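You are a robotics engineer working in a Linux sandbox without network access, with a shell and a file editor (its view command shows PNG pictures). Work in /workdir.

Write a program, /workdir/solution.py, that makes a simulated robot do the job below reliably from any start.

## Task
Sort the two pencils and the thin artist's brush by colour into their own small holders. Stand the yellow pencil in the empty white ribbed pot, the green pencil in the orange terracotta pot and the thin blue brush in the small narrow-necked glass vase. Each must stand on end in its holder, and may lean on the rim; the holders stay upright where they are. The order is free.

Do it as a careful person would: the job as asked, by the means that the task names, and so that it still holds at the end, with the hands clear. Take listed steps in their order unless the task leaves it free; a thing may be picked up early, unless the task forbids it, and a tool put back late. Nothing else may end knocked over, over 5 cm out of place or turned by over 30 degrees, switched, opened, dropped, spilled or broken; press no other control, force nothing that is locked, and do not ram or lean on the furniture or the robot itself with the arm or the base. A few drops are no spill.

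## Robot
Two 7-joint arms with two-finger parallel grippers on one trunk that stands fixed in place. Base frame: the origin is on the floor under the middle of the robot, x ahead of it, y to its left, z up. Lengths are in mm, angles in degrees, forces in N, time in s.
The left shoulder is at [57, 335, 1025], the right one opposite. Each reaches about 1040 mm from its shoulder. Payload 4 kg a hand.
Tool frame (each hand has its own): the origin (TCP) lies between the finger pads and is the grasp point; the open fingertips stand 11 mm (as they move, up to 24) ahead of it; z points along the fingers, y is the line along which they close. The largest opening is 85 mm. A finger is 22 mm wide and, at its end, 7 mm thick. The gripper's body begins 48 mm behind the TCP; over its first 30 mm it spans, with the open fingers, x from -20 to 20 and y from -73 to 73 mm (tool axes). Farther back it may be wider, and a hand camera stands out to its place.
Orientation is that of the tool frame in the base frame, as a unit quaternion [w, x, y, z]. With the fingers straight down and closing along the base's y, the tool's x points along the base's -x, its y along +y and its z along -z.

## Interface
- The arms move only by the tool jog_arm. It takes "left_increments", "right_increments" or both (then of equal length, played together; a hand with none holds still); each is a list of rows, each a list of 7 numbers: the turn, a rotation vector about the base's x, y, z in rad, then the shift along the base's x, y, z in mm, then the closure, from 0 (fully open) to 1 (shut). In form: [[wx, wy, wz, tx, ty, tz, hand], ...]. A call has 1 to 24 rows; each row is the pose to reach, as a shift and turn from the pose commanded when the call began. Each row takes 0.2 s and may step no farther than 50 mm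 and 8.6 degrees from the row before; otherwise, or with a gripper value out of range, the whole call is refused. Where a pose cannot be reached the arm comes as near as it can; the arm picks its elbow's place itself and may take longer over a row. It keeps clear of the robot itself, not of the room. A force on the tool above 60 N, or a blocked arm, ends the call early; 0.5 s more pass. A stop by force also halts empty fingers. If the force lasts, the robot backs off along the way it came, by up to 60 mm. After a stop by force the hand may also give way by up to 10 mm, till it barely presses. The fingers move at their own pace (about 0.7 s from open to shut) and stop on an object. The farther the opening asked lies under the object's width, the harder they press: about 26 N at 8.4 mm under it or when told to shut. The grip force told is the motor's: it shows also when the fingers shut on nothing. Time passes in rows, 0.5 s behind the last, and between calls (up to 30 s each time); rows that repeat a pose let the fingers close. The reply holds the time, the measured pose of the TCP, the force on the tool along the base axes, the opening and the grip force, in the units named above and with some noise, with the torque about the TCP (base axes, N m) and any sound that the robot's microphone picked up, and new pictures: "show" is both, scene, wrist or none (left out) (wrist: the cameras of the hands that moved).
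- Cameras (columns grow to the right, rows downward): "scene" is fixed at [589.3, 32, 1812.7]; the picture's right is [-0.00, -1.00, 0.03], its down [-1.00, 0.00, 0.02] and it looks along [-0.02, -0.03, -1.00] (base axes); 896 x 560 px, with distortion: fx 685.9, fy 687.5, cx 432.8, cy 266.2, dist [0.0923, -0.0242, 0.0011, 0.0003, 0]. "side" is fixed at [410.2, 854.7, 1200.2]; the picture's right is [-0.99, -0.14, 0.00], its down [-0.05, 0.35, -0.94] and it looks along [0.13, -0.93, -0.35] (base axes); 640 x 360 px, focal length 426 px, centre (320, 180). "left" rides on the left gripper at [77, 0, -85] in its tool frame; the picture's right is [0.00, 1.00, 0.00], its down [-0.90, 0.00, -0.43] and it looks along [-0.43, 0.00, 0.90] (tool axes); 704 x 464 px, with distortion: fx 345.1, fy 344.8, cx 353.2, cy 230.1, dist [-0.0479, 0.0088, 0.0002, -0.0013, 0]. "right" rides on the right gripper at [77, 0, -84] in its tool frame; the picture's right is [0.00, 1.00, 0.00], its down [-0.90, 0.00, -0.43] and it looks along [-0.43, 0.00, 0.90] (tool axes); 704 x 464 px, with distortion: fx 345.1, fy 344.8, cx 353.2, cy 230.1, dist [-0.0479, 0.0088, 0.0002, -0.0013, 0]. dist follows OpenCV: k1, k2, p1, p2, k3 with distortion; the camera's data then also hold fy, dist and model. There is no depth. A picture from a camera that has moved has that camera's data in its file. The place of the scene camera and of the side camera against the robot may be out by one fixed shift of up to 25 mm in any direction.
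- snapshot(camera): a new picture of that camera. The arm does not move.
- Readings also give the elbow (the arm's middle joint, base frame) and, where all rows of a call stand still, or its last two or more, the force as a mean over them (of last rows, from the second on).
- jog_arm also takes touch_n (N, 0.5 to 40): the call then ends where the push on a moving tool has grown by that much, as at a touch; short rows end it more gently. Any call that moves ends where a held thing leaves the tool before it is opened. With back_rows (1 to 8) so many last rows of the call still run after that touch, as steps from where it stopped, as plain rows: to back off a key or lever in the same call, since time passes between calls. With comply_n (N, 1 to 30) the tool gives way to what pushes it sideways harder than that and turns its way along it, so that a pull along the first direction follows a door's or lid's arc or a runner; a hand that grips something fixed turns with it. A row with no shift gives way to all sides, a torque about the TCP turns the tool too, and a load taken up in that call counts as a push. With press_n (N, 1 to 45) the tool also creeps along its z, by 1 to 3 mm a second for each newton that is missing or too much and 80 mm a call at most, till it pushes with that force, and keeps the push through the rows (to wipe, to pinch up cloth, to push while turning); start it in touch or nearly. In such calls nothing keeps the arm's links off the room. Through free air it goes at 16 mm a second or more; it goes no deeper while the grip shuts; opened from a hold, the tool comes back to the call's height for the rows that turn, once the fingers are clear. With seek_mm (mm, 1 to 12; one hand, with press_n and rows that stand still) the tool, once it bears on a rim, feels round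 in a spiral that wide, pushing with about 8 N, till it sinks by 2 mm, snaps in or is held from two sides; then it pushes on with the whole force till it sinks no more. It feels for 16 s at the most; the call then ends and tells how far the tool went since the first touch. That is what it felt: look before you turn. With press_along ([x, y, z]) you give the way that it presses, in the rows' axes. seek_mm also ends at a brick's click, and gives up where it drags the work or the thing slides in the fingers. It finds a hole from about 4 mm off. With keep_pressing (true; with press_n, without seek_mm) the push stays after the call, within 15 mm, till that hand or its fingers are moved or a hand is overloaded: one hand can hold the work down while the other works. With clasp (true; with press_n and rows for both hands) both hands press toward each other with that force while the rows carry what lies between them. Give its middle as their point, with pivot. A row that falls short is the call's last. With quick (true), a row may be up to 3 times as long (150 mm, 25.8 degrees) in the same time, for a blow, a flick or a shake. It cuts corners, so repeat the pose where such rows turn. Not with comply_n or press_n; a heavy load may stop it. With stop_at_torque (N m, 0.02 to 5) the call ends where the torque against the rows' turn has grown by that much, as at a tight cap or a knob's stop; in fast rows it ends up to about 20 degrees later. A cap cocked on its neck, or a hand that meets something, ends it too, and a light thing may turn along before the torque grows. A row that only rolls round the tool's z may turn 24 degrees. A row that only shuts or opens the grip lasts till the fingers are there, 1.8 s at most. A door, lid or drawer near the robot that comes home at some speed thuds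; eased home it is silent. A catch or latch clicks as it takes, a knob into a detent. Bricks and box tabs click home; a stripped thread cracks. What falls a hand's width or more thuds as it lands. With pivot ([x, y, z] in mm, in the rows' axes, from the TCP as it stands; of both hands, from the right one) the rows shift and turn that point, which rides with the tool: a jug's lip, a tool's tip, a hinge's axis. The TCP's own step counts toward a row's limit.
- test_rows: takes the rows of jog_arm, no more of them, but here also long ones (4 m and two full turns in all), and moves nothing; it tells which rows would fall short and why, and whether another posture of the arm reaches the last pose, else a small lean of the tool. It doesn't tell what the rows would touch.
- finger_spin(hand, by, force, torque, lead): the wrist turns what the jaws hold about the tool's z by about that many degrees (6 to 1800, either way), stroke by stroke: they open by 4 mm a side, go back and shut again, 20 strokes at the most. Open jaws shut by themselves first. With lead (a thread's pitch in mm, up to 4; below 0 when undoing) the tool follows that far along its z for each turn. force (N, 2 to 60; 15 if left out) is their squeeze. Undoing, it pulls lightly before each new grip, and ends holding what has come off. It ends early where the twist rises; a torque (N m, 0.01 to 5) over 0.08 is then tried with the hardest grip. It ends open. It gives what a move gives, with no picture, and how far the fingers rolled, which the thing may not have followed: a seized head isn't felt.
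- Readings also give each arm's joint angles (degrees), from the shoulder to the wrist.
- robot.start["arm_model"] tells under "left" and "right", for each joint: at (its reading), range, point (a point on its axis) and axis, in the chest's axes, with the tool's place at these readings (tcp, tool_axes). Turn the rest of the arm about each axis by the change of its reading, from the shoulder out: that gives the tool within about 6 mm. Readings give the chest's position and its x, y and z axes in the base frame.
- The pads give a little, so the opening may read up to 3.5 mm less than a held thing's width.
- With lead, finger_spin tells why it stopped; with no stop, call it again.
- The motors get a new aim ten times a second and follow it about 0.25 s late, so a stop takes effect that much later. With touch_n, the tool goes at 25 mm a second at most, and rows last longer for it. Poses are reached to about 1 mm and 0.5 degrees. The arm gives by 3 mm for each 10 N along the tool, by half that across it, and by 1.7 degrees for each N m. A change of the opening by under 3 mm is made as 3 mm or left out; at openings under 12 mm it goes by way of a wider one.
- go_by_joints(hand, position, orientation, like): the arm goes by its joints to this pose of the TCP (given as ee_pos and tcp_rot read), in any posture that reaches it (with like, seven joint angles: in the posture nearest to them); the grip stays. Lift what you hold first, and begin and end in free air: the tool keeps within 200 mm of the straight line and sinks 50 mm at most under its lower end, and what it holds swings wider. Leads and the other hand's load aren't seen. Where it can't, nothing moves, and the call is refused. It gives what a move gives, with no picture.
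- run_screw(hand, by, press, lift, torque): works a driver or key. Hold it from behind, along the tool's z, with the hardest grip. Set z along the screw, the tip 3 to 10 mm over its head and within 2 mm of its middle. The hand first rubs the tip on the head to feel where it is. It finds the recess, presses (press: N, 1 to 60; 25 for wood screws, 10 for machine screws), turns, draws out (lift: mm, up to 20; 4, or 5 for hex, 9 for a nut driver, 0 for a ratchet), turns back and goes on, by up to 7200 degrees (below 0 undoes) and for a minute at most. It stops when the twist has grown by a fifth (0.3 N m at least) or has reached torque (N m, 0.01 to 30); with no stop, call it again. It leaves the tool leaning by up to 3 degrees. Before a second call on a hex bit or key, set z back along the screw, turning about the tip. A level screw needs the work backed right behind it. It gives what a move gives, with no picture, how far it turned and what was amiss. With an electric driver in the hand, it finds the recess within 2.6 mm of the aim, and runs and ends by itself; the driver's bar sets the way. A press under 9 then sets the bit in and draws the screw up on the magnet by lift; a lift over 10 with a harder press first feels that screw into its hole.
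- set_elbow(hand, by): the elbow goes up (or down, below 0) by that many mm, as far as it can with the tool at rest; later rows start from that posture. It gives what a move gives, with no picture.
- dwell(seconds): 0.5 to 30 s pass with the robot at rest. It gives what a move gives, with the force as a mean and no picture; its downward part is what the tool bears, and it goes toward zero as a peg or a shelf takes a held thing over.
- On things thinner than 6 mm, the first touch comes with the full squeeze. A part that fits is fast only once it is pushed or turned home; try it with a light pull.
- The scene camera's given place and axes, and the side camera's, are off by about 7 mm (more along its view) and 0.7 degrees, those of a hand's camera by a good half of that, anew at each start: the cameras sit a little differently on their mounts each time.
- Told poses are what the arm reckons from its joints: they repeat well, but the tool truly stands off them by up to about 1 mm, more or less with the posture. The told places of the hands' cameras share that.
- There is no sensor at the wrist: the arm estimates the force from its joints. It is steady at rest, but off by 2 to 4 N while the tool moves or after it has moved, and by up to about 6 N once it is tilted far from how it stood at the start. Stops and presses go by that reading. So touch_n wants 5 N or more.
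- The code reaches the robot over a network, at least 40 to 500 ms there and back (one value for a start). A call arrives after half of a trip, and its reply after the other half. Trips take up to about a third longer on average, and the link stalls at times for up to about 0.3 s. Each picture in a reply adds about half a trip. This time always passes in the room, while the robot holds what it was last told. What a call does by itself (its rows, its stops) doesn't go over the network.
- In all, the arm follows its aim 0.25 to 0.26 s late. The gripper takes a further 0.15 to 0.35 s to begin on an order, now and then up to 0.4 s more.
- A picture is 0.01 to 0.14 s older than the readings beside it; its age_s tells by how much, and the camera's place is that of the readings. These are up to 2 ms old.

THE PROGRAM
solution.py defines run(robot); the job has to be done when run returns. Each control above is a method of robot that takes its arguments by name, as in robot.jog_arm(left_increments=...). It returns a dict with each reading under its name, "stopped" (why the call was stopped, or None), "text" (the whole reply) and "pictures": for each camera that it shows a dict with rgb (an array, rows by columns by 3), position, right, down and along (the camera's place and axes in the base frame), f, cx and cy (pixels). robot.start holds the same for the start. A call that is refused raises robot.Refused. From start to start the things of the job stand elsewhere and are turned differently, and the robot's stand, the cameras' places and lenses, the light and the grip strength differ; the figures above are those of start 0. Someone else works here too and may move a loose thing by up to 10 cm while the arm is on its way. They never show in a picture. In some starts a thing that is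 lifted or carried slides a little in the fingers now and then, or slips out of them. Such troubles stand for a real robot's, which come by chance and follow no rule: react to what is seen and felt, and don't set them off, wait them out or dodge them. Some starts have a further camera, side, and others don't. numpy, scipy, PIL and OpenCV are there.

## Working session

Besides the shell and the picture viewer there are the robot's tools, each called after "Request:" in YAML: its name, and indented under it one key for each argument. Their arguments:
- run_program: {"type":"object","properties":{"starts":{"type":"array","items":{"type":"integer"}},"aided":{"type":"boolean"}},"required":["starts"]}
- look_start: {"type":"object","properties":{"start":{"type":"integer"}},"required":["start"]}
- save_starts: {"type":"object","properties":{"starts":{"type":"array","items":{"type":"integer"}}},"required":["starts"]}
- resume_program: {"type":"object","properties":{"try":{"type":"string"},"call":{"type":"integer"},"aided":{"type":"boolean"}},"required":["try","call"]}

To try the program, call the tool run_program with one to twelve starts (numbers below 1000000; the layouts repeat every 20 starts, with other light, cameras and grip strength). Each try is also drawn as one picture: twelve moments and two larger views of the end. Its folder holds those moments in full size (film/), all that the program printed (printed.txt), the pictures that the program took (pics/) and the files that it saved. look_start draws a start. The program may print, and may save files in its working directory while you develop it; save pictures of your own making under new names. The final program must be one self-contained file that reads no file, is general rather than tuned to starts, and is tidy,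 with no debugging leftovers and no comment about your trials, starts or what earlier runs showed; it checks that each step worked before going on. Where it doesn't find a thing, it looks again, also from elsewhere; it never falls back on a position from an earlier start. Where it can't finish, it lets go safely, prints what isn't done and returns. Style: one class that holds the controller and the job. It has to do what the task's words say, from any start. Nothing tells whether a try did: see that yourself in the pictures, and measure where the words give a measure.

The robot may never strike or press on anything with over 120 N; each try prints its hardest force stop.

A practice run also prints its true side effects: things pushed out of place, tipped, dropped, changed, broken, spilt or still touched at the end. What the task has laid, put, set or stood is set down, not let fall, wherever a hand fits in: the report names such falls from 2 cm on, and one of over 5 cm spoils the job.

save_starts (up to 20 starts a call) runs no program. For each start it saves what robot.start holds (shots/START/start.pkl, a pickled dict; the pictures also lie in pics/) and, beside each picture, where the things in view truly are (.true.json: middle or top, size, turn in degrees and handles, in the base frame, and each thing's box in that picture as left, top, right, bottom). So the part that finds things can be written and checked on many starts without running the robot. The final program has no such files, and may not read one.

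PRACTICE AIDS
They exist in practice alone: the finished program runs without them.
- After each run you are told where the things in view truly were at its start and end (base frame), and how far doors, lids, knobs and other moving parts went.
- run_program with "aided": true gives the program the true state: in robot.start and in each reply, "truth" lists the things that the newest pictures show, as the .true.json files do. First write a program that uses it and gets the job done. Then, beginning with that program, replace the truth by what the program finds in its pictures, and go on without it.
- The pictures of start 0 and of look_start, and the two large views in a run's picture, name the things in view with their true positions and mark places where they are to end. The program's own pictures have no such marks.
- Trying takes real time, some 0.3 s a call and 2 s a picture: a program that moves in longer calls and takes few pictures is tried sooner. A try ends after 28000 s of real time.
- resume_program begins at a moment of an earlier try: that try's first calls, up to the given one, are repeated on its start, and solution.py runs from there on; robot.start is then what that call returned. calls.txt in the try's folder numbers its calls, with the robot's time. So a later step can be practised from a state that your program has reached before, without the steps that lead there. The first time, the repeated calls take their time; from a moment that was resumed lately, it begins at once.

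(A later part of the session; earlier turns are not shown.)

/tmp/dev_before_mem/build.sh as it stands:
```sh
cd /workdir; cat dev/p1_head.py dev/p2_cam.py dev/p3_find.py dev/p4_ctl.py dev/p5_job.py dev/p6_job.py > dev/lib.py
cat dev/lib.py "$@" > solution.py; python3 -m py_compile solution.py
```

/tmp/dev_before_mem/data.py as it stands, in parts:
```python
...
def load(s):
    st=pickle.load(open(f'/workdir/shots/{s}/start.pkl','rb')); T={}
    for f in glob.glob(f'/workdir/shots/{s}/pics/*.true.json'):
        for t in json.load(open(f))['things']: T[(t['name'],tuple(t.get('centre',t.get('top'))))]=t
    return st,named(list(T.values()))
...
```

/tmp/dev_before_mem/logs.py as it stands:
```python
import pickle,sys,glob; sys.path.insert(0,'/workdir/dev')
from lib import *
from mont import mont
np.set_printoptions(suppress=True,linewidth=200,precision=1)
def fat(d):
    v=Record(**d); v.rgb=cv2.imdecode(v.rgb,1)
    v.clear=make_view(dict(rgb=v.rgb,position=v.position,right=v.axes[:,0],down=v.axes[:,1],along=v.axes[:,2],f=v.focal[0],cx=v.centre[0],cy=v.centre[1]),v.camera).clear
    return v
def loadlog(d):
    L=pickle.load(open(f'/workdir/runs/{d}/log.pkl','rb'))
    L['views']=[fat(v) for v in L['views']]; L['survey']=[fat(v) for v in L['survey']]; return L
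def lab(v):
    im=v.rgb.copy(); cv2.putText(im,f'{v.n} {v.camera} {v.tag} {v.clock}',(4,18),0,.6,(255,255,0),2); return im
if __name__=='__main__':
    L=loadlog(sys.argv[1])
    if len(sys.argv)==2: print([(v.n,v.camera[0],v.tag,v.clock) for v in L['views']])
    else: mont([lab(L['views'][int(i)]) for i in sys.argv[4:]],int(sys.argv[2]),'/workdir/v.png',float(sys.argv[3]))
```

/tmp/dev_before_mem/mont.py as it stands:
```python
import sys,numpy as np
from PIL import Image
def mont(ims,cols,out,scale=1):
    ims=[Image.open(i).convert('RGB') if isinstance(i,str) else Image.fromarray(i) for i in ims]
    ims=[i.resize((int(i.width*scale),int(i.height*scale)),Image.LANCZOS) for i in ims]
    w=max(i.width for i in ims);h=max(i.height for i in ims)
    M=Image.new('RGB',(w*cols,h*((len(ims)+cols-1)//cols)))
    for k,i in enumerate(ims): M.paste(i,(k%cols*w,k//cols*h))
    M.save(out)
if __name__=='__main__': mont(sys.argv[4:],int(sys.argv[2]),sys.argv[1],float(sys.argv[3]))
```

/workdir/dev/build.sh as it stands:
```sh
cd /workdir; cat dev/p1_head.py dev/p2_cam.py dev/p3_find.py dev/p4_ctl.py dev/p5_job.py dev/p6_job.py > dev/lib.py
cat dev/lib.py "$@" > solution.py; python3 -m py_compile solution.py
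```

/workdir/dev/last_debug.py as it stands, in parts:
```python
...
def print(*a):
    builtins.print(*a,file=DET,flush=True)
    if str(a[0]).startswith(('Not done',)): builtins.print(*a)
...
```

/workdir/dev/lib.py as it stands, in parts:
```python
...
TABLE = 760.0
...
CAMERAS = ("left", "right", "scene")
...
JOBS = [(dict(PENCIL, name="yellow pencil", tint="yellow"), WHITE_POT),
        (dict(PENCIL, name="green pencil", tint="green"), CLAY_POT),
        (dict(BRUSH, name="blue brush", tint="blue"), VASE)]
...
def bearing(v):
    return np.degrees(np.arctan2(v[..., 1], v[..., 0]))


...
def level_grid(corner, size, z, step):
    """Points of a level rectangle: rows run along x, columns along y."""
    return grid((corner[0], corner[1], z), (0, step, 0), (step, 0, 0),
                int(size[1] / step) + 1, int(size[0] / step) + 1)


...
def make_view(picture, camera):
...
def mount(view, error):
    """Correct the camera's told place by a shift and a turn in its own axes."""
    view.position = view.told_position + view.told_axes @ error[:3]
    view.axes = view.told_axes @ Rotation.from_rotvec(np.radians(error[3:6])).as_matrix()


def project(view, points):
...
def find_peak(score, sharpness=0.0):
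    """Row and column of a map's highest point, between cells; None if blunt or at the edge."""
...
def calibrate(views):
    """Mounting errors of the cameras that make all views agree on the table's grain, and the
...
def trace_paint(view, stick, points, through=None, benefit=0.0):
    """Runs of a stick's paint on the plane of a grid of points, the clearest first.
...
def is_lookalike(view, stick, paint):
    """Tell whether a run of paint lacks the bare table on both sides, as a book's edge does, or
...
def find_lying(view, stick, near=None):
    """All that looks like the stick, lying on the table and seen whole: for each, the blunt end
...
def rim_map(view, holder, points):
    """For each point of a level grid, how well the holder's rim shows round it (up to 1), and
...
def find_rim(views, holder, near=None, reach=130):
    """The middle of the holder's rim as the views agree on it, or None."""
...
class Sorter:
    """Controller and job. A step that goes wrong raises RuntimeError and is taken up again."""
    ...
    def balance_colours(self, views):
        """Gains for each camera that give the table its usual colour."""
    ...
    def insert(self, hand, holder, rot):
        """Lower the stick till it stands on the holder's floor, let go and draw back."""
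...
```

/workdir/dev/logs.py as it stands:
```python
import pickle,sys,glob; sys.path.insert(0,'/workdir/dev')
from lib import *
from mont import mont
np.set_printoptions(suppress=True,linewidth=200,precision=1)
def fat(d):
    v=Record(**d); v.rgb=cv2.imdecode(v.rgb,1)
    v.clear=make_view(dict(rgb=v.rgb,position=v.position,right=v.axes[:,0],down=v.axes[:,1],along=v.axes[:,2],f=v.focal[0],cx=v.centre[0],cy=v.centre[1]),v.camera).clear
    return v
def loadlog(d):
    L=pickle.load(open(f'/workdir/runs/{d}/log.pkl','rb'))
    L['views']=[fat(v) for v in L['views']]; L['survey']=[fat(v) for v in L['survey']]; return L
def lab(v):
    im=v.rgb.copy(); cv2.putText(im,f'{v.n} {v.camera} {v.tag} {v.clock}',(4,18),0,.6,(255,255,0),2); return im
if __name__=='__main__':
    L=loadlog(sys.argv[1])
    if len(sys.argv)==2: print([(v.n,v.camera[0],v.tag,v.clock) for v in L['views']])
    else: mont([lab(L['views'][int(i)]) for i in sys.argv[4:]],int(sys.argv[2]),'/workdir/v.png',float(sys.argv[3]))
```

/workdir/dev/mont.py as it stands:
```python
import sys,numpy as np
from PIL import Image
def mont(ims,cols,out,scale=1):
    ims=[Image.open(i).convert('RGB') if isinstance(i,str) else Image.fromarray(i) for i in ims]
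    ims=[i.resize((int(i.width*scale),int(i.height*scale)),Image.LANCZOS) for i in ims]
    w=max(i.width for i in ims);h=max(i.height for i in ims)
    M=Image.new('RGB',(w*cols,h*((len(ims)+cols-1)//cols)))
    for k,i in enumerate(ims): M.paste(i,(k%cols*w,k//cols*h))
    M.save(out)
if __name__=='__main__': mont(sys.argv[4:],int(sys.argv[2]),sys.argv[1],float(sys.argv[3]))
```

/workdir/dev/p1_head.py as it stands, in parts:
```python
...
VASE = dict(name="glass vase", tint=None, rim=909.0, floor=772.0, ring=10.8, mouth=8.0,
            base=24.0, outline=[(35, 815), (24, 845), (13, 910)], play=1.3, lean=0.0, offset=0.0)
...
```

View /workdir/v.png

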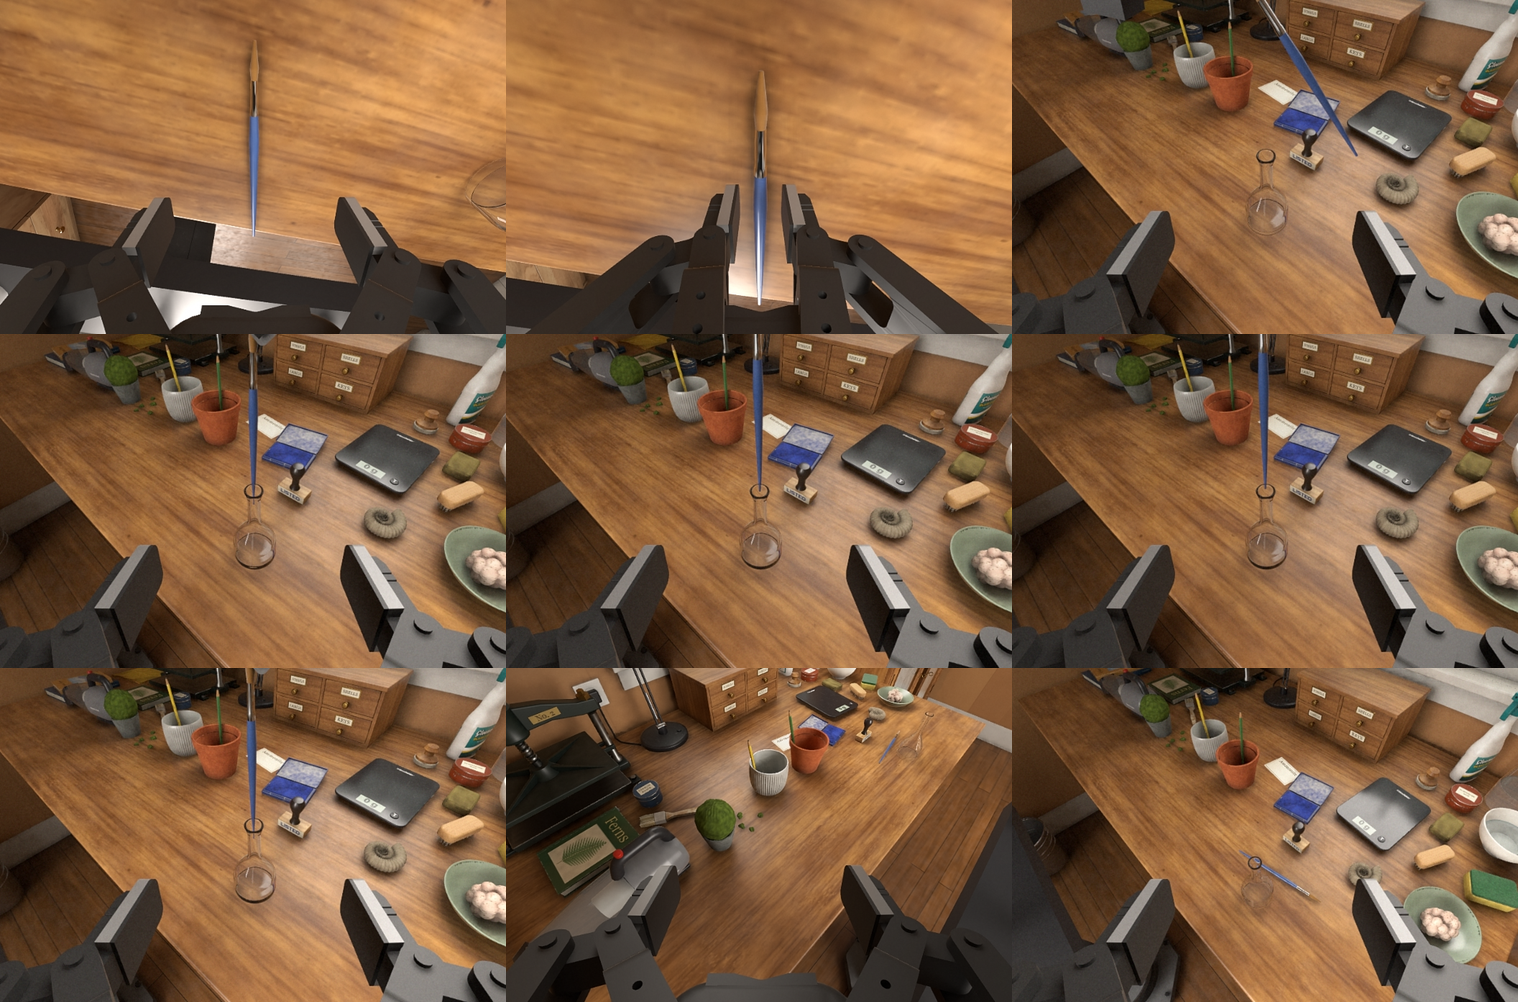

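```bash
cd /workdir && python3 - <<'EOF'
import cv2,numpy as np,json
d='runs/045_start606/pics/'
ims=[cv2.imread(d+f'{i}_right.png') for i in (177,179,181,183)]
cv2.imwrite('v.png',np.hstack([cv2.resize(i[0:340,300:410],None,fx=3,fy=3,interpolation=cv2.INTER_CUBIC) for i in ims]))
print(json.load(open(d+'183_right.json')))
EOF
cat > dev/probe3.py <<'EOF'

np.set_printoptions(suppress=True,linewidth=200,precision=2)
def run(robot):
    r=robot.dwell(seconds=0.5)
    p=np.array(r['left_ee_pos']); w,x,y,z=r['left_tcp_rot']; R=Rotation.from_quat([x,y,z,w]).as_matrix()
    print(p,R.T.tolist(),r['left_gripper_width'],r['left_force'])
    for c in ('right','scene','left'):
        r=robot.snapshot(camera=c); cv2.imwrite(f'p_{c}.png',r['pictures'][c]['rgb'][...,::-1])
        for t in r['truth']:
            if t['name'] in('art brush','bud vase'): print(c,t['name'],t.get('centre'),(np.array(t.get('centre',p))-p)@R)
EOF
sh dev/build.sh dev/probe3.py
```

```text
{'position': [351.6, -488.5, 1132.3], 'right': [0.6433, -0.7656, -0.004], 'down': [-0.5659, -0.4719, -0.6761], 'along': [0.5157, 0.4372, -0.7368], 'f': 345.1, 'cx': 353.2, 'cy': 230.1, 'fy': 344.8, 'dist': [-0.0479, 0.0088, 0.0002, -0.0013, 0], 'model': 'radial', 'age_s': 0.129}
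```

View /workdir/v.png

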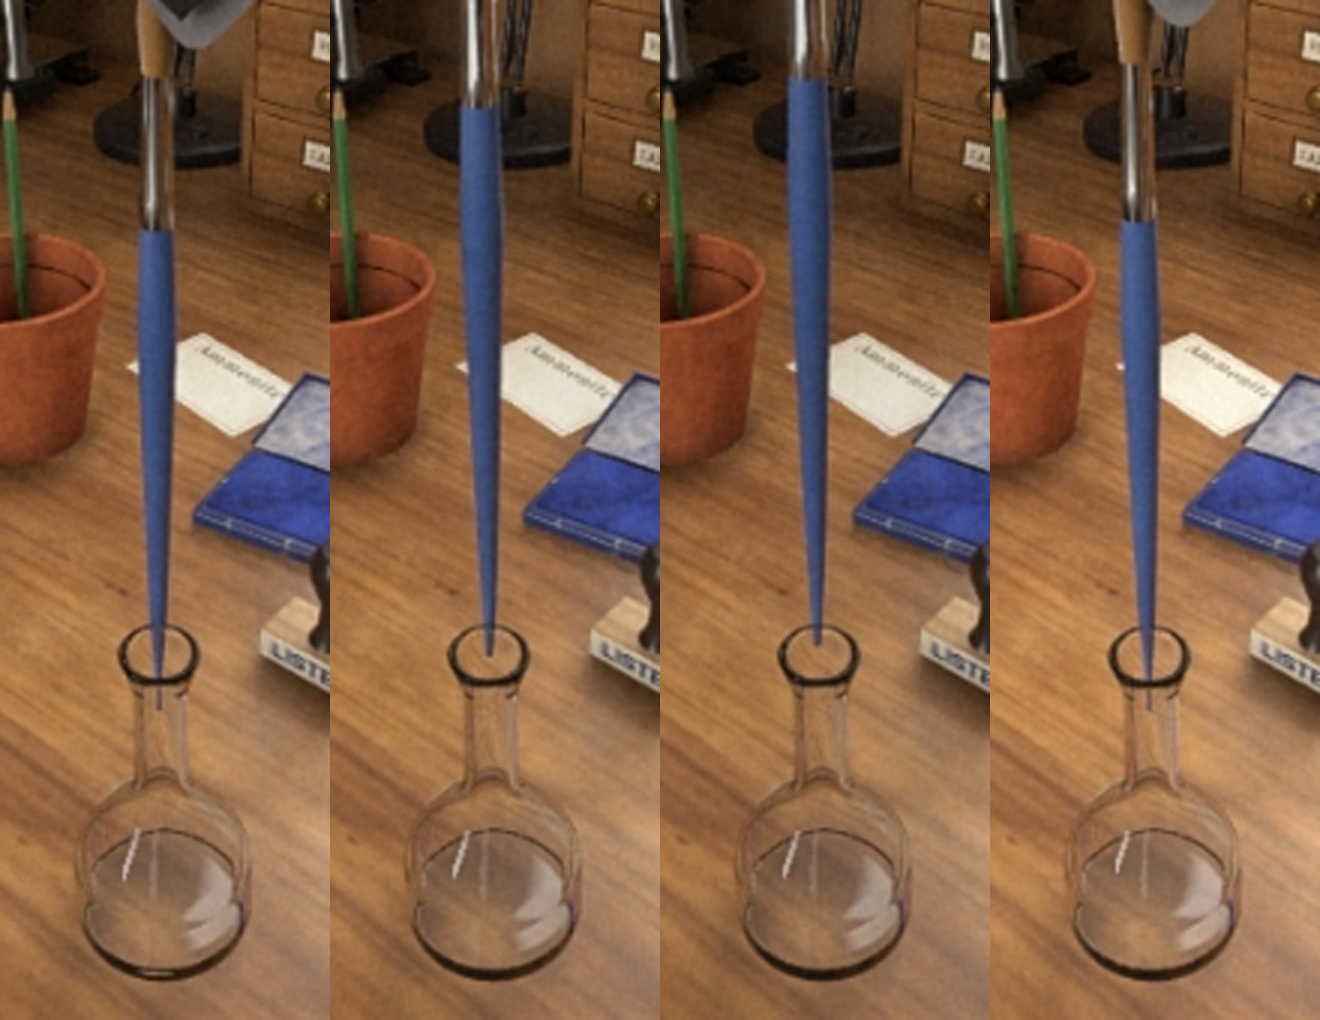

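Request:
resume_program:
  try: "045_start606"
  call: 150
  aided: true

```text
start 606: the program ran to its end; ended at 380 s after 4 calls; force stops 0; side effects: art brush is still touched; picture: runs/046_start606/film.png
truly, at the start (base frame, mm): pencil middle [565.0, 241.0, 764.0], turned 178.0 degrees; ribbed pot middle [747.0, 105.0, 807.0], turned 59.0 degrees; pencil middle [418.0, 99.0, 764.0], turned -114.0 degrees; spare pot top [730.0, -50.0, 767.0], turned -90.0 degrees; art brush middle [475.0, -79.0, 765.0], turned 15.0 degrees; bud vase top [521.0, -345.0, 772.0], turned -68.0 degrees; bud vase middle [521.0, -345.0, 835.0], turned -68.0 degrees; small moss ball middle [695.0, 335.0, 850.0], turned -90.0 degrees; moss crumb middle [664.0, 253.0, 763.0], turned -22.0 degrees; moss crumb middle [682.0, 203.0, 764.0], turned -59.0 degrees; rubber stamp middle [675.0, -320.0, 799.0], turned -90.0 degrees; moss crumb middle [690.0, 265.0, 764.0], turned 2.0 degrees; grey pot middle [695.0, 335.0, 791.0], turned -90.0 degrees; moss crumb middle [720.0, 244.0, 764.0], turned -75.0 degrees; terracotta pot middle [730.0, -50.0, 809.0], turned -90.0 degrees
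truly, at the end (base frame, mm): pencil middle [761.0, 147.0, 851.0], turned 79.0 degrees; ribbed pot middle [747.0, 105.0, 807.0], turned 59.0 degrees; pencil middle [769.0, -23.0, 852.0], turned 39.0 degrees; spare pot top [730.0, -50.0, 767.0], turned -90.0 degrees; art brush middle [523.0, -340.0, 1013.0], turned -121.0 degrees; bud vase top [521.0, -345.0, 772.0], turned -68.0 degrees; bud vase middle [521.0, -345.0, 835.0], turned -68.0 degrees; rubber stamp middle [675.0, -320.0, 799.0], turned -90.0 degrees; small ammonite middle [720.0, -493.0, 772.0], turned -20.0 degrees; ink pad middle [765.0, -245.0, 766.0], turned -81.0 degrees
truly, parts that move: hand vacuum power button slides from 0 (shut) to 2 (open) mm: -0 at the start, -0 to -0 on the way, -0 at the end; ink pad lid turns from 0 (shut) to 172 (open) degrees: 172 at the start, 172 to 172 on the way, 172 at the end
[ 519.4 -345.5 1127.1] [[0.35650270164898057, -0.6199347205630227, 0.6989898182072647], [-0.8694561213217836, -0.4939813958603041, 0.005332320319099471], [0.34198227558319133, -0.6096419627817238, -0.7151117398019624]] 5.1 [0.4, 0.5, 2.0]
right art brush [523.0, -340.0, 1013.0] [-81.88  -6.46  79.47]
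right bud vase None [0. 0. 0.]
right bud vase [521.0, -345.0, 835.0] [-203.91   -3.2   209.13]
scene art brush [523.0, -340.0, 1013.0] [-81.88  -6.46  79.47]
scene bud vase None [0. 0. 0.]
scene bud vase [521.0, -345.0, 835.0] [-203.91   -3.2   209.13]
left art brush [523.0, -340.0, 1013.0] [-81.88  -6.46  79.47]
left bud vase None [0. 0. 0.]
left bud vase [521.0, -345.0, 835.0] [-203.91   -3.2   209.13]
```

```bash
cd /workdir && python3 dev/mont.py v.png 2 1.1 runs/046_start606/p_left.png runs/046_start606/p_right.png
```

```text
(no output)
```

View /workdir/v.png

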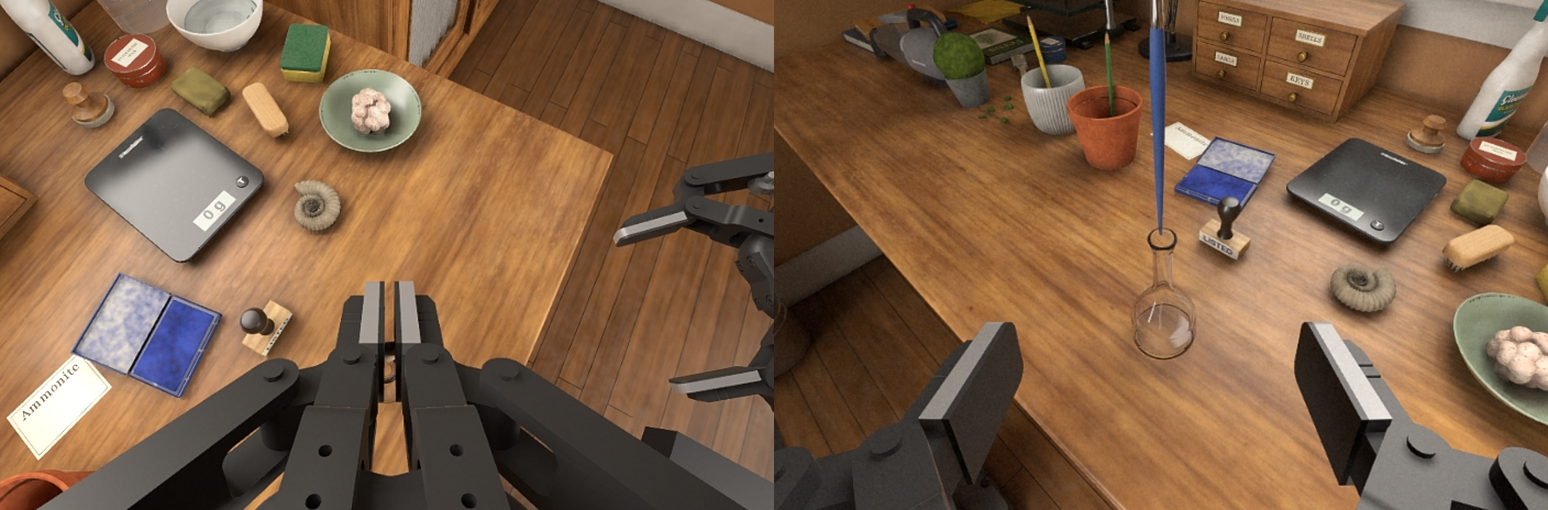

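```bash
cd /workdir && python3 - <<'EOF'
import glob,re,numpy as np
rows=[]
for f in sorted(glob.glob('runs/0[23]*/detail.txt')):
    tint=None; first=None
    for l in open(f):
        m=re.search(r"locate_stick \('(\w+)'",l)
        if m: tint=m[1]
        m=re.search(r" (pick|carry|measure_hold) .*w=([\d.]+) tip \[\s*(-?[\d.]+)\s+(-?[\d.]+)\s*\] ang (-?[\d.]+)",l)
        if not m: continue
        w,x,z,a=map(float,m.groups()[1:]); reach=np.hypot(x,z-19)
        if m[1]=='pick': first=(reach,a,w); rows.append([f.split('/')[1],tint,reach,a,w,None,None,None])
        elif m[1]=='measure_hold' and 'True' in l and rows: rows[-1][5:]=[reach,a,w]
rows=[r for r in rows if r[5]]
for t in ('yellow','green','blue'):
    R=[r for r in rows if r[1]==t]; d=np.array([r[5]-r[2] for r in R]); print(t,len(R),np.round(np.percentile(d,[5,50,75,90,95,100]),1))
for r in rows:
    if r[5]-r[2]>9 or abs(r[6]-r[3])>12: print(r[0],r[1],'reach %.0f->%.0f ang %.0f->%.0f w %.1f->%.1f'%(r[2],r[5],r[3],r[6],r[4],r[7]))
EOF
```

```text
yellow 57 [-1.5  0.9  1.8  3.2  3.7  6.5]
green 55 [-3.  -2.6 -1.5  0.   0.9  2.6]
blue 56 [-3.1 -3.  -2.3 -1.4 -1.1  0.7]
```

Request:
resume_program:
  try: "045_start606"
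  call: 138
  aided: true

```text
start 606: the program ran to its end; ended at 356 s after 4 calls; force stops 0; side effects: art brush is still touched; picture: runs/047_start606/film.png
truly, at the start (base frame, mm): pencil middle [565.0, 241.0, 764.0], turned 178.0 degrees; ribbed pot middle [747.0, 105.0, 807.0], turned 59.0 degrees; pencil middle [418.0, 99.0, 764.0], turned -114.0 degrees; spare pot top [730.0, -50.0, 767.0], turned -90.0 degrees; art brush middle [475.0, -79.0, 765.0], turned 15.0 degrees; bud vase top [521.0, -345.0, 772.0], turned -68.0 degrees; bud vase middle [521.0, -345.0, 835.0], turned -68.0 degrees; small moss ball middle [695.0, 335.0, 850.0], turned -90.0 degrees; moss crumb middle [664.0, 253.0, 763.0], turned -22.0 degrees; moss crumb middle [682.0, 203.0, 764.0], turned -59.0 degrees; rubber stamp middle [675.0, -320.0, 799.0], turned -90.0 degrees; moss crumb middle [690.0, 265.0, 764.0], turned 2.0 degrees; grey pot middle [695.0, 335.0, 791.0], turned -90.0 degrees; moss crumb middle [720.0, 244.0, 764.0], turned -75.0 degrees; terracotta pot middle [730.0, -50.0, 809.0], turned -90.0 degrees
truly, at the end (base frame, mm): pencil middle [761.0, 147.0, 851.0], turned 79.0 degrees; ribbed pot middle [747.0, 105.0, 807.0], turned 59.0 degrees; pencil middle [769.0, -23.0, 852.0], turned 39.0 degrees; spare pot top [730.0, -50.0, 767.0], turned -90.0 degrees; art brush middle [488.0, -80.0, 864.0], turned 16.0 degrees; bud vase top [521.0, -345.0, 772.0], turned -68.0 degrees; terracotta pot middle [730.0, -50.0, 809.0], turned -90.0 degrees; bud vase middle [521.0, -345.0, 835.0], turned -68.0 degrees; rubber stamp middle [675.0, -320.0, 799.0], turned -90.0 degrees; ink pad middle [765.0, -245.0, 766.0], turned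 -81.0 degrees; moss crumb middle [682.0, 203.0, 764.0], turned -59.0 degrees; ammonite label card middle [850.0, -115.0, 760.0], turned -101.0 degrees; ink pad lid middle [840.0, -233.0, 775.0], turned to 172.0 degrees (shut 0.0, open 172.0); moss crumb middle [664.0, 253.0, 763.0], turned -22.0 degrees; moss crumb middle [720.0, 244.0, 764.0], turned -75.0 degrees; moss crumb middle [690.0, 265.0, 764.0], turned 2.0 degrees
truly, parts that move: hand vacuum power button slides from 0 (shut) to 2 (open) mm: -0 at the start, -0 to -0 on the way, -0 at the end; ink pad lid turns from 0 (shut) to 172 (open) degrees: 172 at the start, 172 to 172 on the way, 172 at the end
[534.6 -66.3 884.5] [[0.9482266135442236, 0.26634539919316547, -0.17299253653001137], [0.2704725531266091, -0.9627276408336293, 0.0002959393324368509], [-0.1664658744957284, -0.04707035057813149, -0.9849230907663932]] 8.3 [0.2, -0.1, -0.3]
right art brush [488.0, -79.0, 864.0] [-44.02  -0.38  28.55]
right bud vase None [0. 0. 0.]
right bud vase [521.0, -345.0, 835.0] [-78.56 264.62  64.14]
scene art brush [488.0, -79.0, 864.0] [-44.02  -0.38  28.55]
scene bud vase None [0. 0. 0.]
scene bud vase [521.0, -345.0, 835.0] [-78.56 264.62  64.14]
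left art brush [488.0, -80.0, 864.0] [-44.29   0.58  28.59]
left bud vase None [0. 0. 0.]
left bud vase [521.0, -345.0, 835.0] [-78.56 264.62  64.14]
```

```bash
cd /workdir && grep -h "raised.*slipped" runs/0[23]*/detail.txt | awk '{print $2, $5}' | sort | uniq -c; grep -h " pick (" runs/0[23]*/detail.txt | sed -E "s/.*w=([0-9.]+) tip \[ *(-?[0-9.]+) +(-?[0-9.]+).*/\1 \2 \3/" | awk '{r=sqrt($2*$2+($3-19)^2); print (r>152?"brush":"pencil"), $1}' | sort | uniq -c | awk '{printf "%s:%s(%s) ",$2,$3,$1}'; echo; grep -h " measure_hold (True" runs/0[23]*/detail.txt | sed -E "s/.*w=([0-9.]+) tip \[ *(-?[0-9.]+) +(-?[0-9.]+).*/\1 \2 \3/" | awk '{r=sqrt($2*$2+($3-19)^2); print (r>150?"brush":"pencil"), $1}' | sort | uniq -c | awk '{printf "%s:%s(%s) ",$2,$3,$1}'
```

```text
      1 carry blue
      1 carry green
      2 carry yellow
      5 pick blue
      2 pick green
      8 pick yellow
brush:7.5(1) brush:7.8(1) brush:7.9(8) brush:8.0(14) brush:8.1(11) brush:8.2(3) brush:8.3(5) brush:8.4(8) brush:8.5(3) brush:8.7(1) brush:8.8(1) pencil:5.3(1) pencil:6.4(3) pencil:6.5(6) pencil:6.6(3) pencil:6.7(6) pencil:6.8(9) pencil:6.9(2) pencil:7.0(1) pencil:7.2(1) pencil:7.3(3) pencil:7.4(4) pencil:7.5(14) pencil:7.6(36) pencil:7.7(18) pencil:7.8(8) 
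brush:7.5(7) brush:7.7(3) brush:7.8(2) brush:7.9(16) brush:8.0(27) brush:8.1(23) brush:8.2(8) brush:8.3(9) brush:8.4(17) brush:8.5(5) brush:8.7(4) brush:8.8(2) pencil:6.2(2) pencil:6.3(4) pencil:6.4(19) pencil:6.5(25) pencil:6.6(4) pencil:6.7(14) pencil:6.8(27) pencil:6.9(5) pencil:7.0(2) pencil:7.2(2) pencil:7.3(4) pencil:7.4(6) pencil:7.5(26) pencil:7.6(68) pencil:7.7(22) pencil:7.8(8) 
```

```bash
cd /workdir && cat > dev/clean.py <<'EOF'
import sys,glob,json,os; sys.path.insert(0,'/workdir/dev')
from lib import *
np.set_printoptions(suppress=True,linewidth=200,precision=1)
def load(run):
    V={}
    for f in sorted(glob.glob(f'/workdir/runs/{run}/pics/*.png')):
        n,c=os.path.basename(f)[:-4].split('_')
        if c=='side': continue
        j=f[:-4]+'.json'
        if not os.path.exists(j): j=f'/workdir/runs/{run}/pics/000_{c}.json'
        V[f'{int(n)}{c[0]}']=make_view(dict(json.load(open(j)),rgb=cv2.imread(f)[...,::-1]),c)
    names=list(V); end=[i for i,k in enumerate(names) if k.endswith('s')][1]
    sv=[V[k] for k in names[:end+1] if k!='0s']
    e,left=calibrate(sv); M=dict(zip(CAMERAS,e))
    s=Record(gains={}); Sorter.balance_colours(s,sv)
    for v in V.values(): mount(v,M[v.camera]); v.gain=s.gains[v.camera]
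    return V
EOF
sh dev/build.sh; python3 - <<'EOF'
import sys; sys.path.insert(0,'/workdir/dev')
from clean import *
import pickle
V=load('045_start606'); pickle.dump(V,open('/tmp/v606.pkl','wb'))
st=JOBS[2][0]
pts=level_grid((280,-650),(800,1300),TABLE+4.6,1.5)
for k in ('128l','129r','130s','132l','136r','139l','144r','150l','154r'):
    v=V[k]; print(k,[(l.middle,round(float(bearing(l.way)))) for l in find_lying(v,st)])
    for p in trace_paint(v,st,pts):
        if np.linalg.norm(p.ends.mean(0)[:2]-(450,-85))<80: print('    ',p.ends[:,:2].tolist(),round(p.length),round(p.cover,2),is_lookalike(v,st,p))
EOF
cd runs/045_start606/pics; python3 /workdir/dev/mont.py /workdir/v.png 3 0.6 128_left.png 129_right.png 130_scene.png 132_left.png 136_right.png 139_left.png 144_right.png 150_left.png 154_right.png
```

```text
128l [(array([473.2, -77.2, 764.6]), 13)]
     [[388.09387753675946, -97.60108286846005], [524.2503169433162, -65.02157986789096]] 140 1.0 False
129r [(array([475.4, -76.9, 764.6]), 16)]
     [[405.6680437782197, -96.73650891725569], [525.8739902874208, -62.45049976111383]] 125 1.0 False
130s [(array([473.9, -78.2, 764.6]), 15)]
     [[365.2126708713592, -107.23016344735626], [524.6106062614045, -64.60038285394259]] 165 0.97 False
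132l [(array([473.9, -77.6, 764.6]), 14)]
     [[368.7540243819858, -104.38421139710204], [524.7788377469396, -64.66950864743436]] 161 1.0 False
136r [(array([475.4, -78.7, 764.6]), 15)]
     [[422.74611835720845, -92.9182492002815], [526.0550181265755, -65.05660480348489]] 107 1.0 False
139l []
144r []
150l []
     [[463.4867572812201, -80.52053456195537], [524.390564854798, -64.40451065463361]] 63 1.0 False
154r [(array([475.9, -78. , 764.6]), 16)]
     [[367.797487249373, -109.16316100706581], [526.3501396965875, -63.489794556582524]] 165 1.0 False
```

View /workdir/v.png

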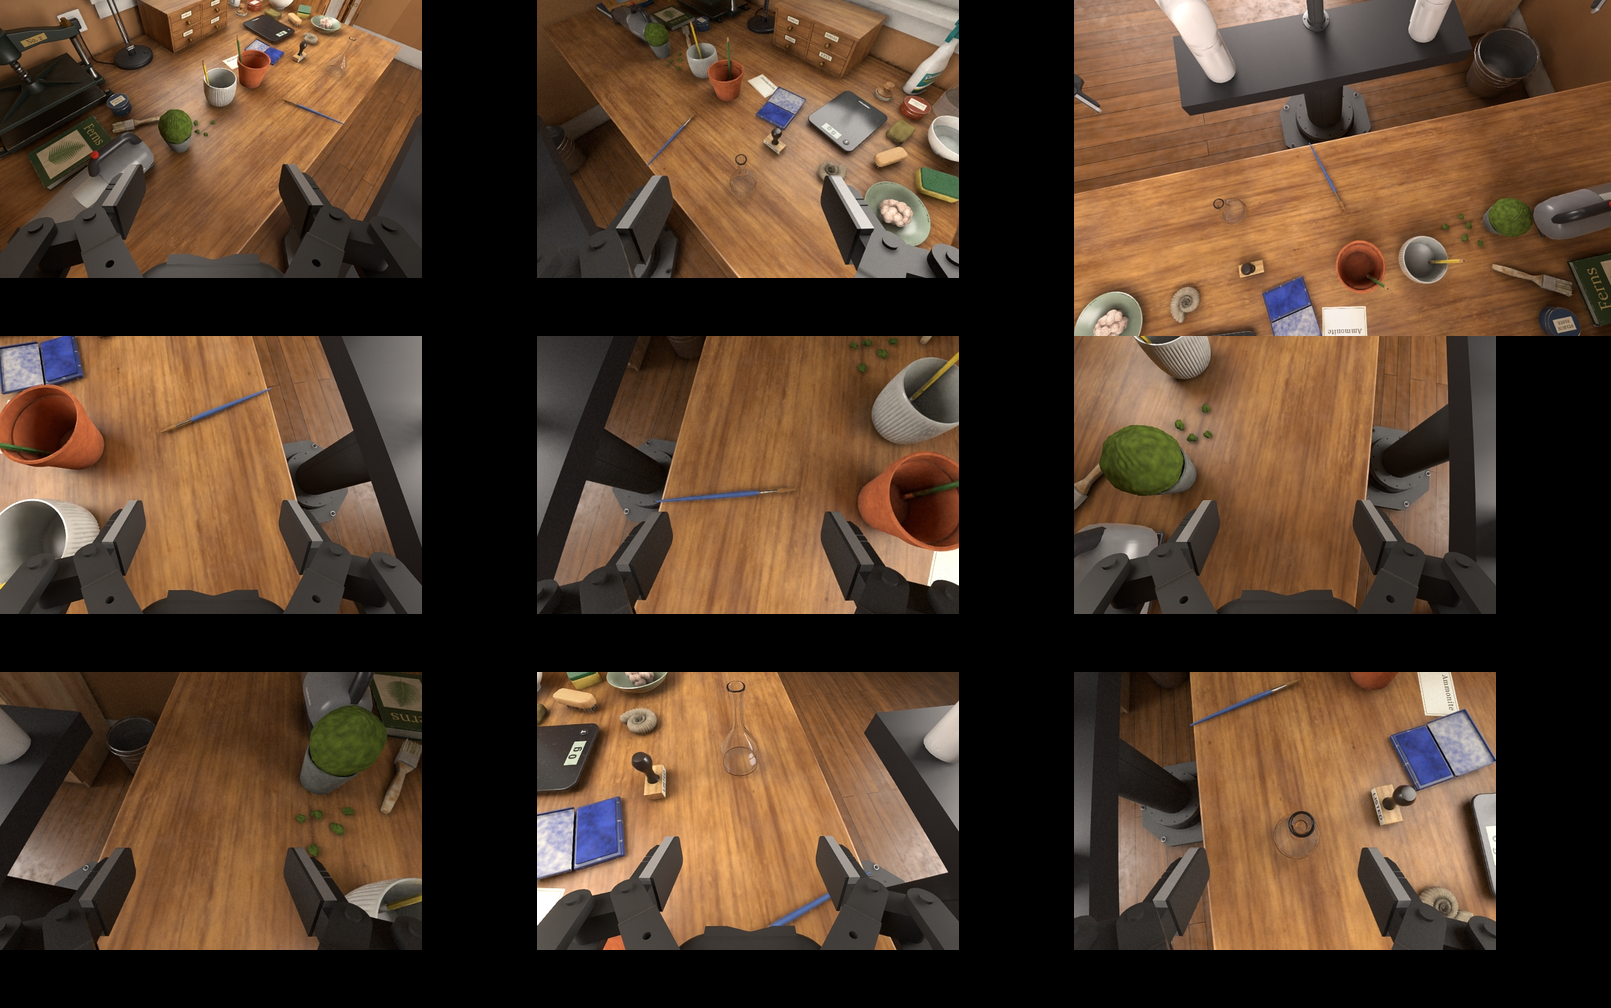

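```bash
cd /workdir && python3 - <<'EOF'
import sys; sys.path.insert(0,'/workdir/dev')
from clean import *
import pickle
V=pickle.load(open('/tmp/v606.pkl','rb'))
sv=['0l','0r','4l','8l','13l','17l','22l','26l','30r','34r','39r','43r','48r','52r','53s']
for ks in (sv,['54l','56r','57s'],['128l','129r','130s']):
    vs=[V[k] for k in ks]; r=find_rim(vs,VASE); print(r)
    pts=level_grid((511,-355),(20,20),909,1.0)
    print([(k,round(float(rim_map(V[k],VASE,pts)[0].max()),2),round(float(rim_map(V[k],VASE,pts)[1].mean()),1),np.unravel_index(rim_map(V[k],VASE,pts)[0].argmax(),(21,21))) for k in ks].__repr__().replace('np.int64',''))
    points=level_grid((300,-700),(850,1300),909,1.0); votes=np.zeros(points.shape[:2],np.float32); S=[]
    for v in vs:
        score,share=rim_map(v,VASE,points); t=(cv2.dilate(score,np.ones((3,3)))-0.2)*(share>0.6); votes+=t; S.append(t)
    for _ in range(3):
        i=np.unravel_index(votes.argmax(),votes.shape); print('   peak',points[i],round(float(votes[i]),2),[round(float(s[i]),1) for s in S]); votes[max(i[0]-15,0):i[0]+15,max(i[1]-15,0):i[1]+15]=-9
EOF
```

```text
namespace(centre=array([ 520.8, -344.4,  909. ]), count=1)
[('0l', 0.0, 0.0, ((0), (0))), ('0r', 0.42, 0.2, ((10), (9))), ('4l', 0.0, 0.0, ((0), (0))), ('8l', 0.0, 0.0, ((0), (0))), ('13l', 0.0, 0.0, ((0), (0))), ('17l', 0.0, 0.0, ((0), (0))), ('22l', 0.0, 0.0, ((0), (0))), ('26l', 0.0, 0.0, ((0), (0))), ('30r', 0.0, 0.0, ((0), (0))), ('34r', 0.0, 0.0, ((0), (0))), ('39r', 0.03, 0.0, ((7), (20))), ('43r', 0.0, 0.0, ((0), (0))), ('48r', 0.0, 0.0, ((0), (0))), ('52r', 0.98, 1.0, ((11), (11))), ('53s', 0.97, 1.0, ((10), (11)))]
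   peak [ 521. -345.  909.] 1.55 [-0.0, 0.0, -0.0, -0.0, -0.0, -0.0, -0.0, -0.0, -0.0, -0.0, -0.0, -0.0, -0.0, 0.8, 0.8]
   peak [1064.  359.  909.] 0.15 [-0.0, -0.0, -0.0, -0.0, -0.0, -0.0, 0.2, -0.0, -0.0, -0.0, -0.0, -0.0, -0.0, -0.0, -0.0]
   peak [1073.  290.  909.] 0.02 [-0.0, -0.0, -0.0, -0.0, -0.0, -0.0, 0.0, -0.0, -0.0, -0.0, -0.0, -0.0, -0.0, -0.0, -0.0]
namespace(centre=array([ 520.8, -344.4,  909. ]), count=1)
[('54l', 0.0, 0.0, ((0), (0))), ('56r', 0.99, 1.0, ((9), (11))), ('57s', 0.97, 1.0, ((10), (11)))]
   peak [ 520. -345.  909.] 1.56 [-0.0, 0.8, 0.8]
   peak [764. 511. 909.] 0.05 [0.1, -0.0, -0.0]
   peak [ 678. -301.  909.] 0.04 [-0.0, -0.1, 0.1]
namespace(centre=array([ 520.8, -344.4,  909. ]), count=1)
[('128l', 0.0, 0.0, ((0), (0))), ('129r', 0.98, 1.0, ((10), (11))), ('130s', 0.97, 1.0, ((10), (11)))]
   peak [ 520. -345.  909.] 1.55 [-0.0, 0.8, 0.8]
   peak [926. 398. 909.] 0.04 [-0.0, -0.0, 0.0]
   peak [ 737. -646.  909.] 0.04 [-0.0, 0.0, -0.0]
```

```bash
cd /workdir && python3 - <<'EOF'
import sys; sys.path.insert(0,'/workdir/dev')
from clean import *
import pickle
np.set_printoptions(precision=3)
V=pickle.load(open('/tmp/v606.pkl','rb'))
for k in ('53s','52r'):
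    pts=level_grid((515,-351),(12,12),909,0.5); s,sh=rim_map(V[k],VASE,pts); r,c=np.unravel_index(s.argmax(),s.shape)
    print(k,r,c,find_peak(s),sh.mean()); print(s[r-3:r+4,c-3:c+4])
EOF
grep -B3 -A3 "not where" runs/032_start409/detail.txt | cut -c1-170 | head -70
```

```text
53s 12 13 [11.55  13.162] 1.0
[[0.282 0.386 0.51  0.638 0.656 0.551 0.388]
 [0.346 0.548 0.851 0.935 0.928 0.791 0.532]
 [0.374 0.74  0.962 0.979 0.978 0.966 0.754]
 [0.421 0.806 0.971 0.98  0.976 0.97  0.862]
 [0.381 0.65  0.926 0.953 0.946 0.922 0.738]
 [0.267 0.433 0.715 0.817 0.802 0.664 0.457]
 [0.207 0.273 0.404 0.566 0.546 0.453 0.36 ]]
52r 13 14 None 1.0
[[0.347 0.539 0.56  0.571 0.543 0.366 0.245]
 [0.59  0.693 0.749 0.841 0.864 0.705 0.343]
 [0.58  0.724 0.889 0.975 0.979 0.884 0.613]
 [0.521 0.773 0.964 0.992 0.981 0.829 0.694]
 [0.462 0.736 0.969 0.986 0.899 0.777 0.714]
 [0.384 0.523 0.832 0.872 0.794 0.744 0.673]
 [0.25  0.281 0.404 0.543 0.614 0.598 0.465]]
 177.0 confirm ('blue', False)
 177.0 locate_stick ('green', '[546.5 -17.3 763.8] -179.9 up -0')
 177.0 plan_pick [('l', 0, 20, 1.2), ('r', 0, 20, 1.2), ('l', 0, 10, 1.6), ('r', 0, 10, 1.7)]
 188.2 pick raised the green pencil is not where it was seen
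Trying again: the green pencil is not where it was seen.
 202.4 confirm ('yellow', (array([953.3,  26.7, 852.1]), 5))
 202.4 confirm ('green', False)
 202.4 confirm ('blue', False)
--
 321.7 lower (0.6, [-2.3, 0.0, 0.5])
 327.1 pick ('right', 32.6, 'w=8.0 tip [-147.2   76.7] ang 70.0 mid [ 544.1 -201.1  865.1]')
 336.3 carry ('w=8.0 tip [-147.2   76.7] ang 70.0 mid [ 686.5  -12.6 1050.2]', [0.86, 0.38, -0.34])
 339.8 check_rim raised the glass vase is not where it was seen
Lining up again: the glass vase is not where it was seen.
 349.5 carry ('w=8.0 tip [-147.2   76.7] ang 70.0 mid [ 686.6  -12.9 1050.8]', [0.94, 0.0, -0.34])
 353.0 check_rim raised the glass vase is not where it was seen
Lining up again: the glass vase is not where it was seen.
 360.2 carry ('w=8.0 tip [-147.2   76.7] ang 70.0 mid [ 685.   -16.1 1054.7]', [0.86, -0.38, -0.34])
 363.9 check_rim raised the glass vase is not where it was seen
Lining up again: the glass vase is not where it was seen.
 379.0 carry ('w=8.0 tip [-147.2   76.7] ang 70.0 mid [ 687.3  -13.1 1051.3]', [0.29, 0.89, -0.34])
 382.1 check_rim raised the glass vase is not where it was seen
Lining up again: the glass vase is not where it was seen.
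 388.9 carry ('w=7.7 tip [-147.2   76.7] ang 70.0 mid [ 687.4  -13.3 1051.5]', [-0.1, 0.93, -0.34])
 394.6 check_rim [687.5 -14.6 909. ]
 394.6 measure_hold (True, 'w=7.7 tip [-140.6   84.5] ang 66.3 mid [ 687.2  -10.8 1054.6]', [], 62)
```

```bash
cd /workdir && python3 - <<'EOF'
import sys; sys.path.insert(0,'/workdir/dev')
from logs import *
np.set_printoptions(precision=2)
L=loadlog('032_start409'); ims=[]
for v in L['views']:
    if v.tag in('aim','insert') and v.clock>330:
        known=v.rims['glass vase']; pts=level_grid(known[:2]-12,(24,24),909,0.5); s,sh=rim_map(v,VASE,pts)
        print(v.n,v.clock,known,s.max(),sh.mean(),pts[np.unravel_index(s.argmax(),s.shape)],find_peak(s),find_rim([v],VASE,known,12),np.linalg.norm(v.position-known).round())
        u=project(v,known).astype(int); im=np.pad(v.rgb,((60,60),(60,60),(0,0)))[u[1]:u[1]+120,u[0]+10:u[0]+110]; ims.append(cv2.resize(im,None,fx=3,fy=3,interpolation=cv2.INTER_CUBIC))
mont(ims[:10],5,'/workdir/v.png')
EOF
```

```text
50 339.8 [687.28 -14.27 909.  ] 0.31158993 1.0 [687.28 -14.77 909.  ] [23.67 23.  ] None 305.0
53 353.0 [687.28 -14.27 909.  ] 0.2896934 1.0 [686.78 -14.27 909.  ] [22.32 23.57] None 306.0
56 363.9 [687.28 -14.27 909.  ] 0.3854966 1.0 [686.28 -14.77 909.  ] [22.52 22.8 ] None 315.0
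59 382.1 [687.28 -14.27 909.  ] 0.26352853 1.0 [686.78 -14.77 909.  ] [22.6 22.7] None 385.0
62 394.6 [687.28 -14.27 909.  ] 0.6126911 1.0 [687.28 -14.77 909.  ] [24.39 23.37] namespace(centre=array([687.48, -14.59, 909.  ]), count=1) 321.0
63 396.4 [687.48 -14.59 909.  ] 0.63696235 1.0 [687.48 -14.59 909.  ] [24.05 23.66] namespace(centre=array([687.51, -14.76, 909.  ]), count=1) 321.0
64 399.8 [687.51 -14.76 909.  ] 0.63153154 1.0 [687.51 -14.76 909.  ] [24.1  23.87] namespace(centre=array([687.56, -14.82, 909.  ]), count=1) 321.0
70 456.8 [687.51 -14.76 909.  ] 0.0 0.0 [675.51 -26.76 909.  ] None None 264.0
71 458.2 [687.51 -14.76 909.  ] 0.0 0.00057397963 [675.51 -26.76 909.  ] None None 263.0
72 461.7 [687.51 -14.76 909.  ] 0.0 0.00057397963 [675.51 -26.76 909.  ] None None 263.0
```

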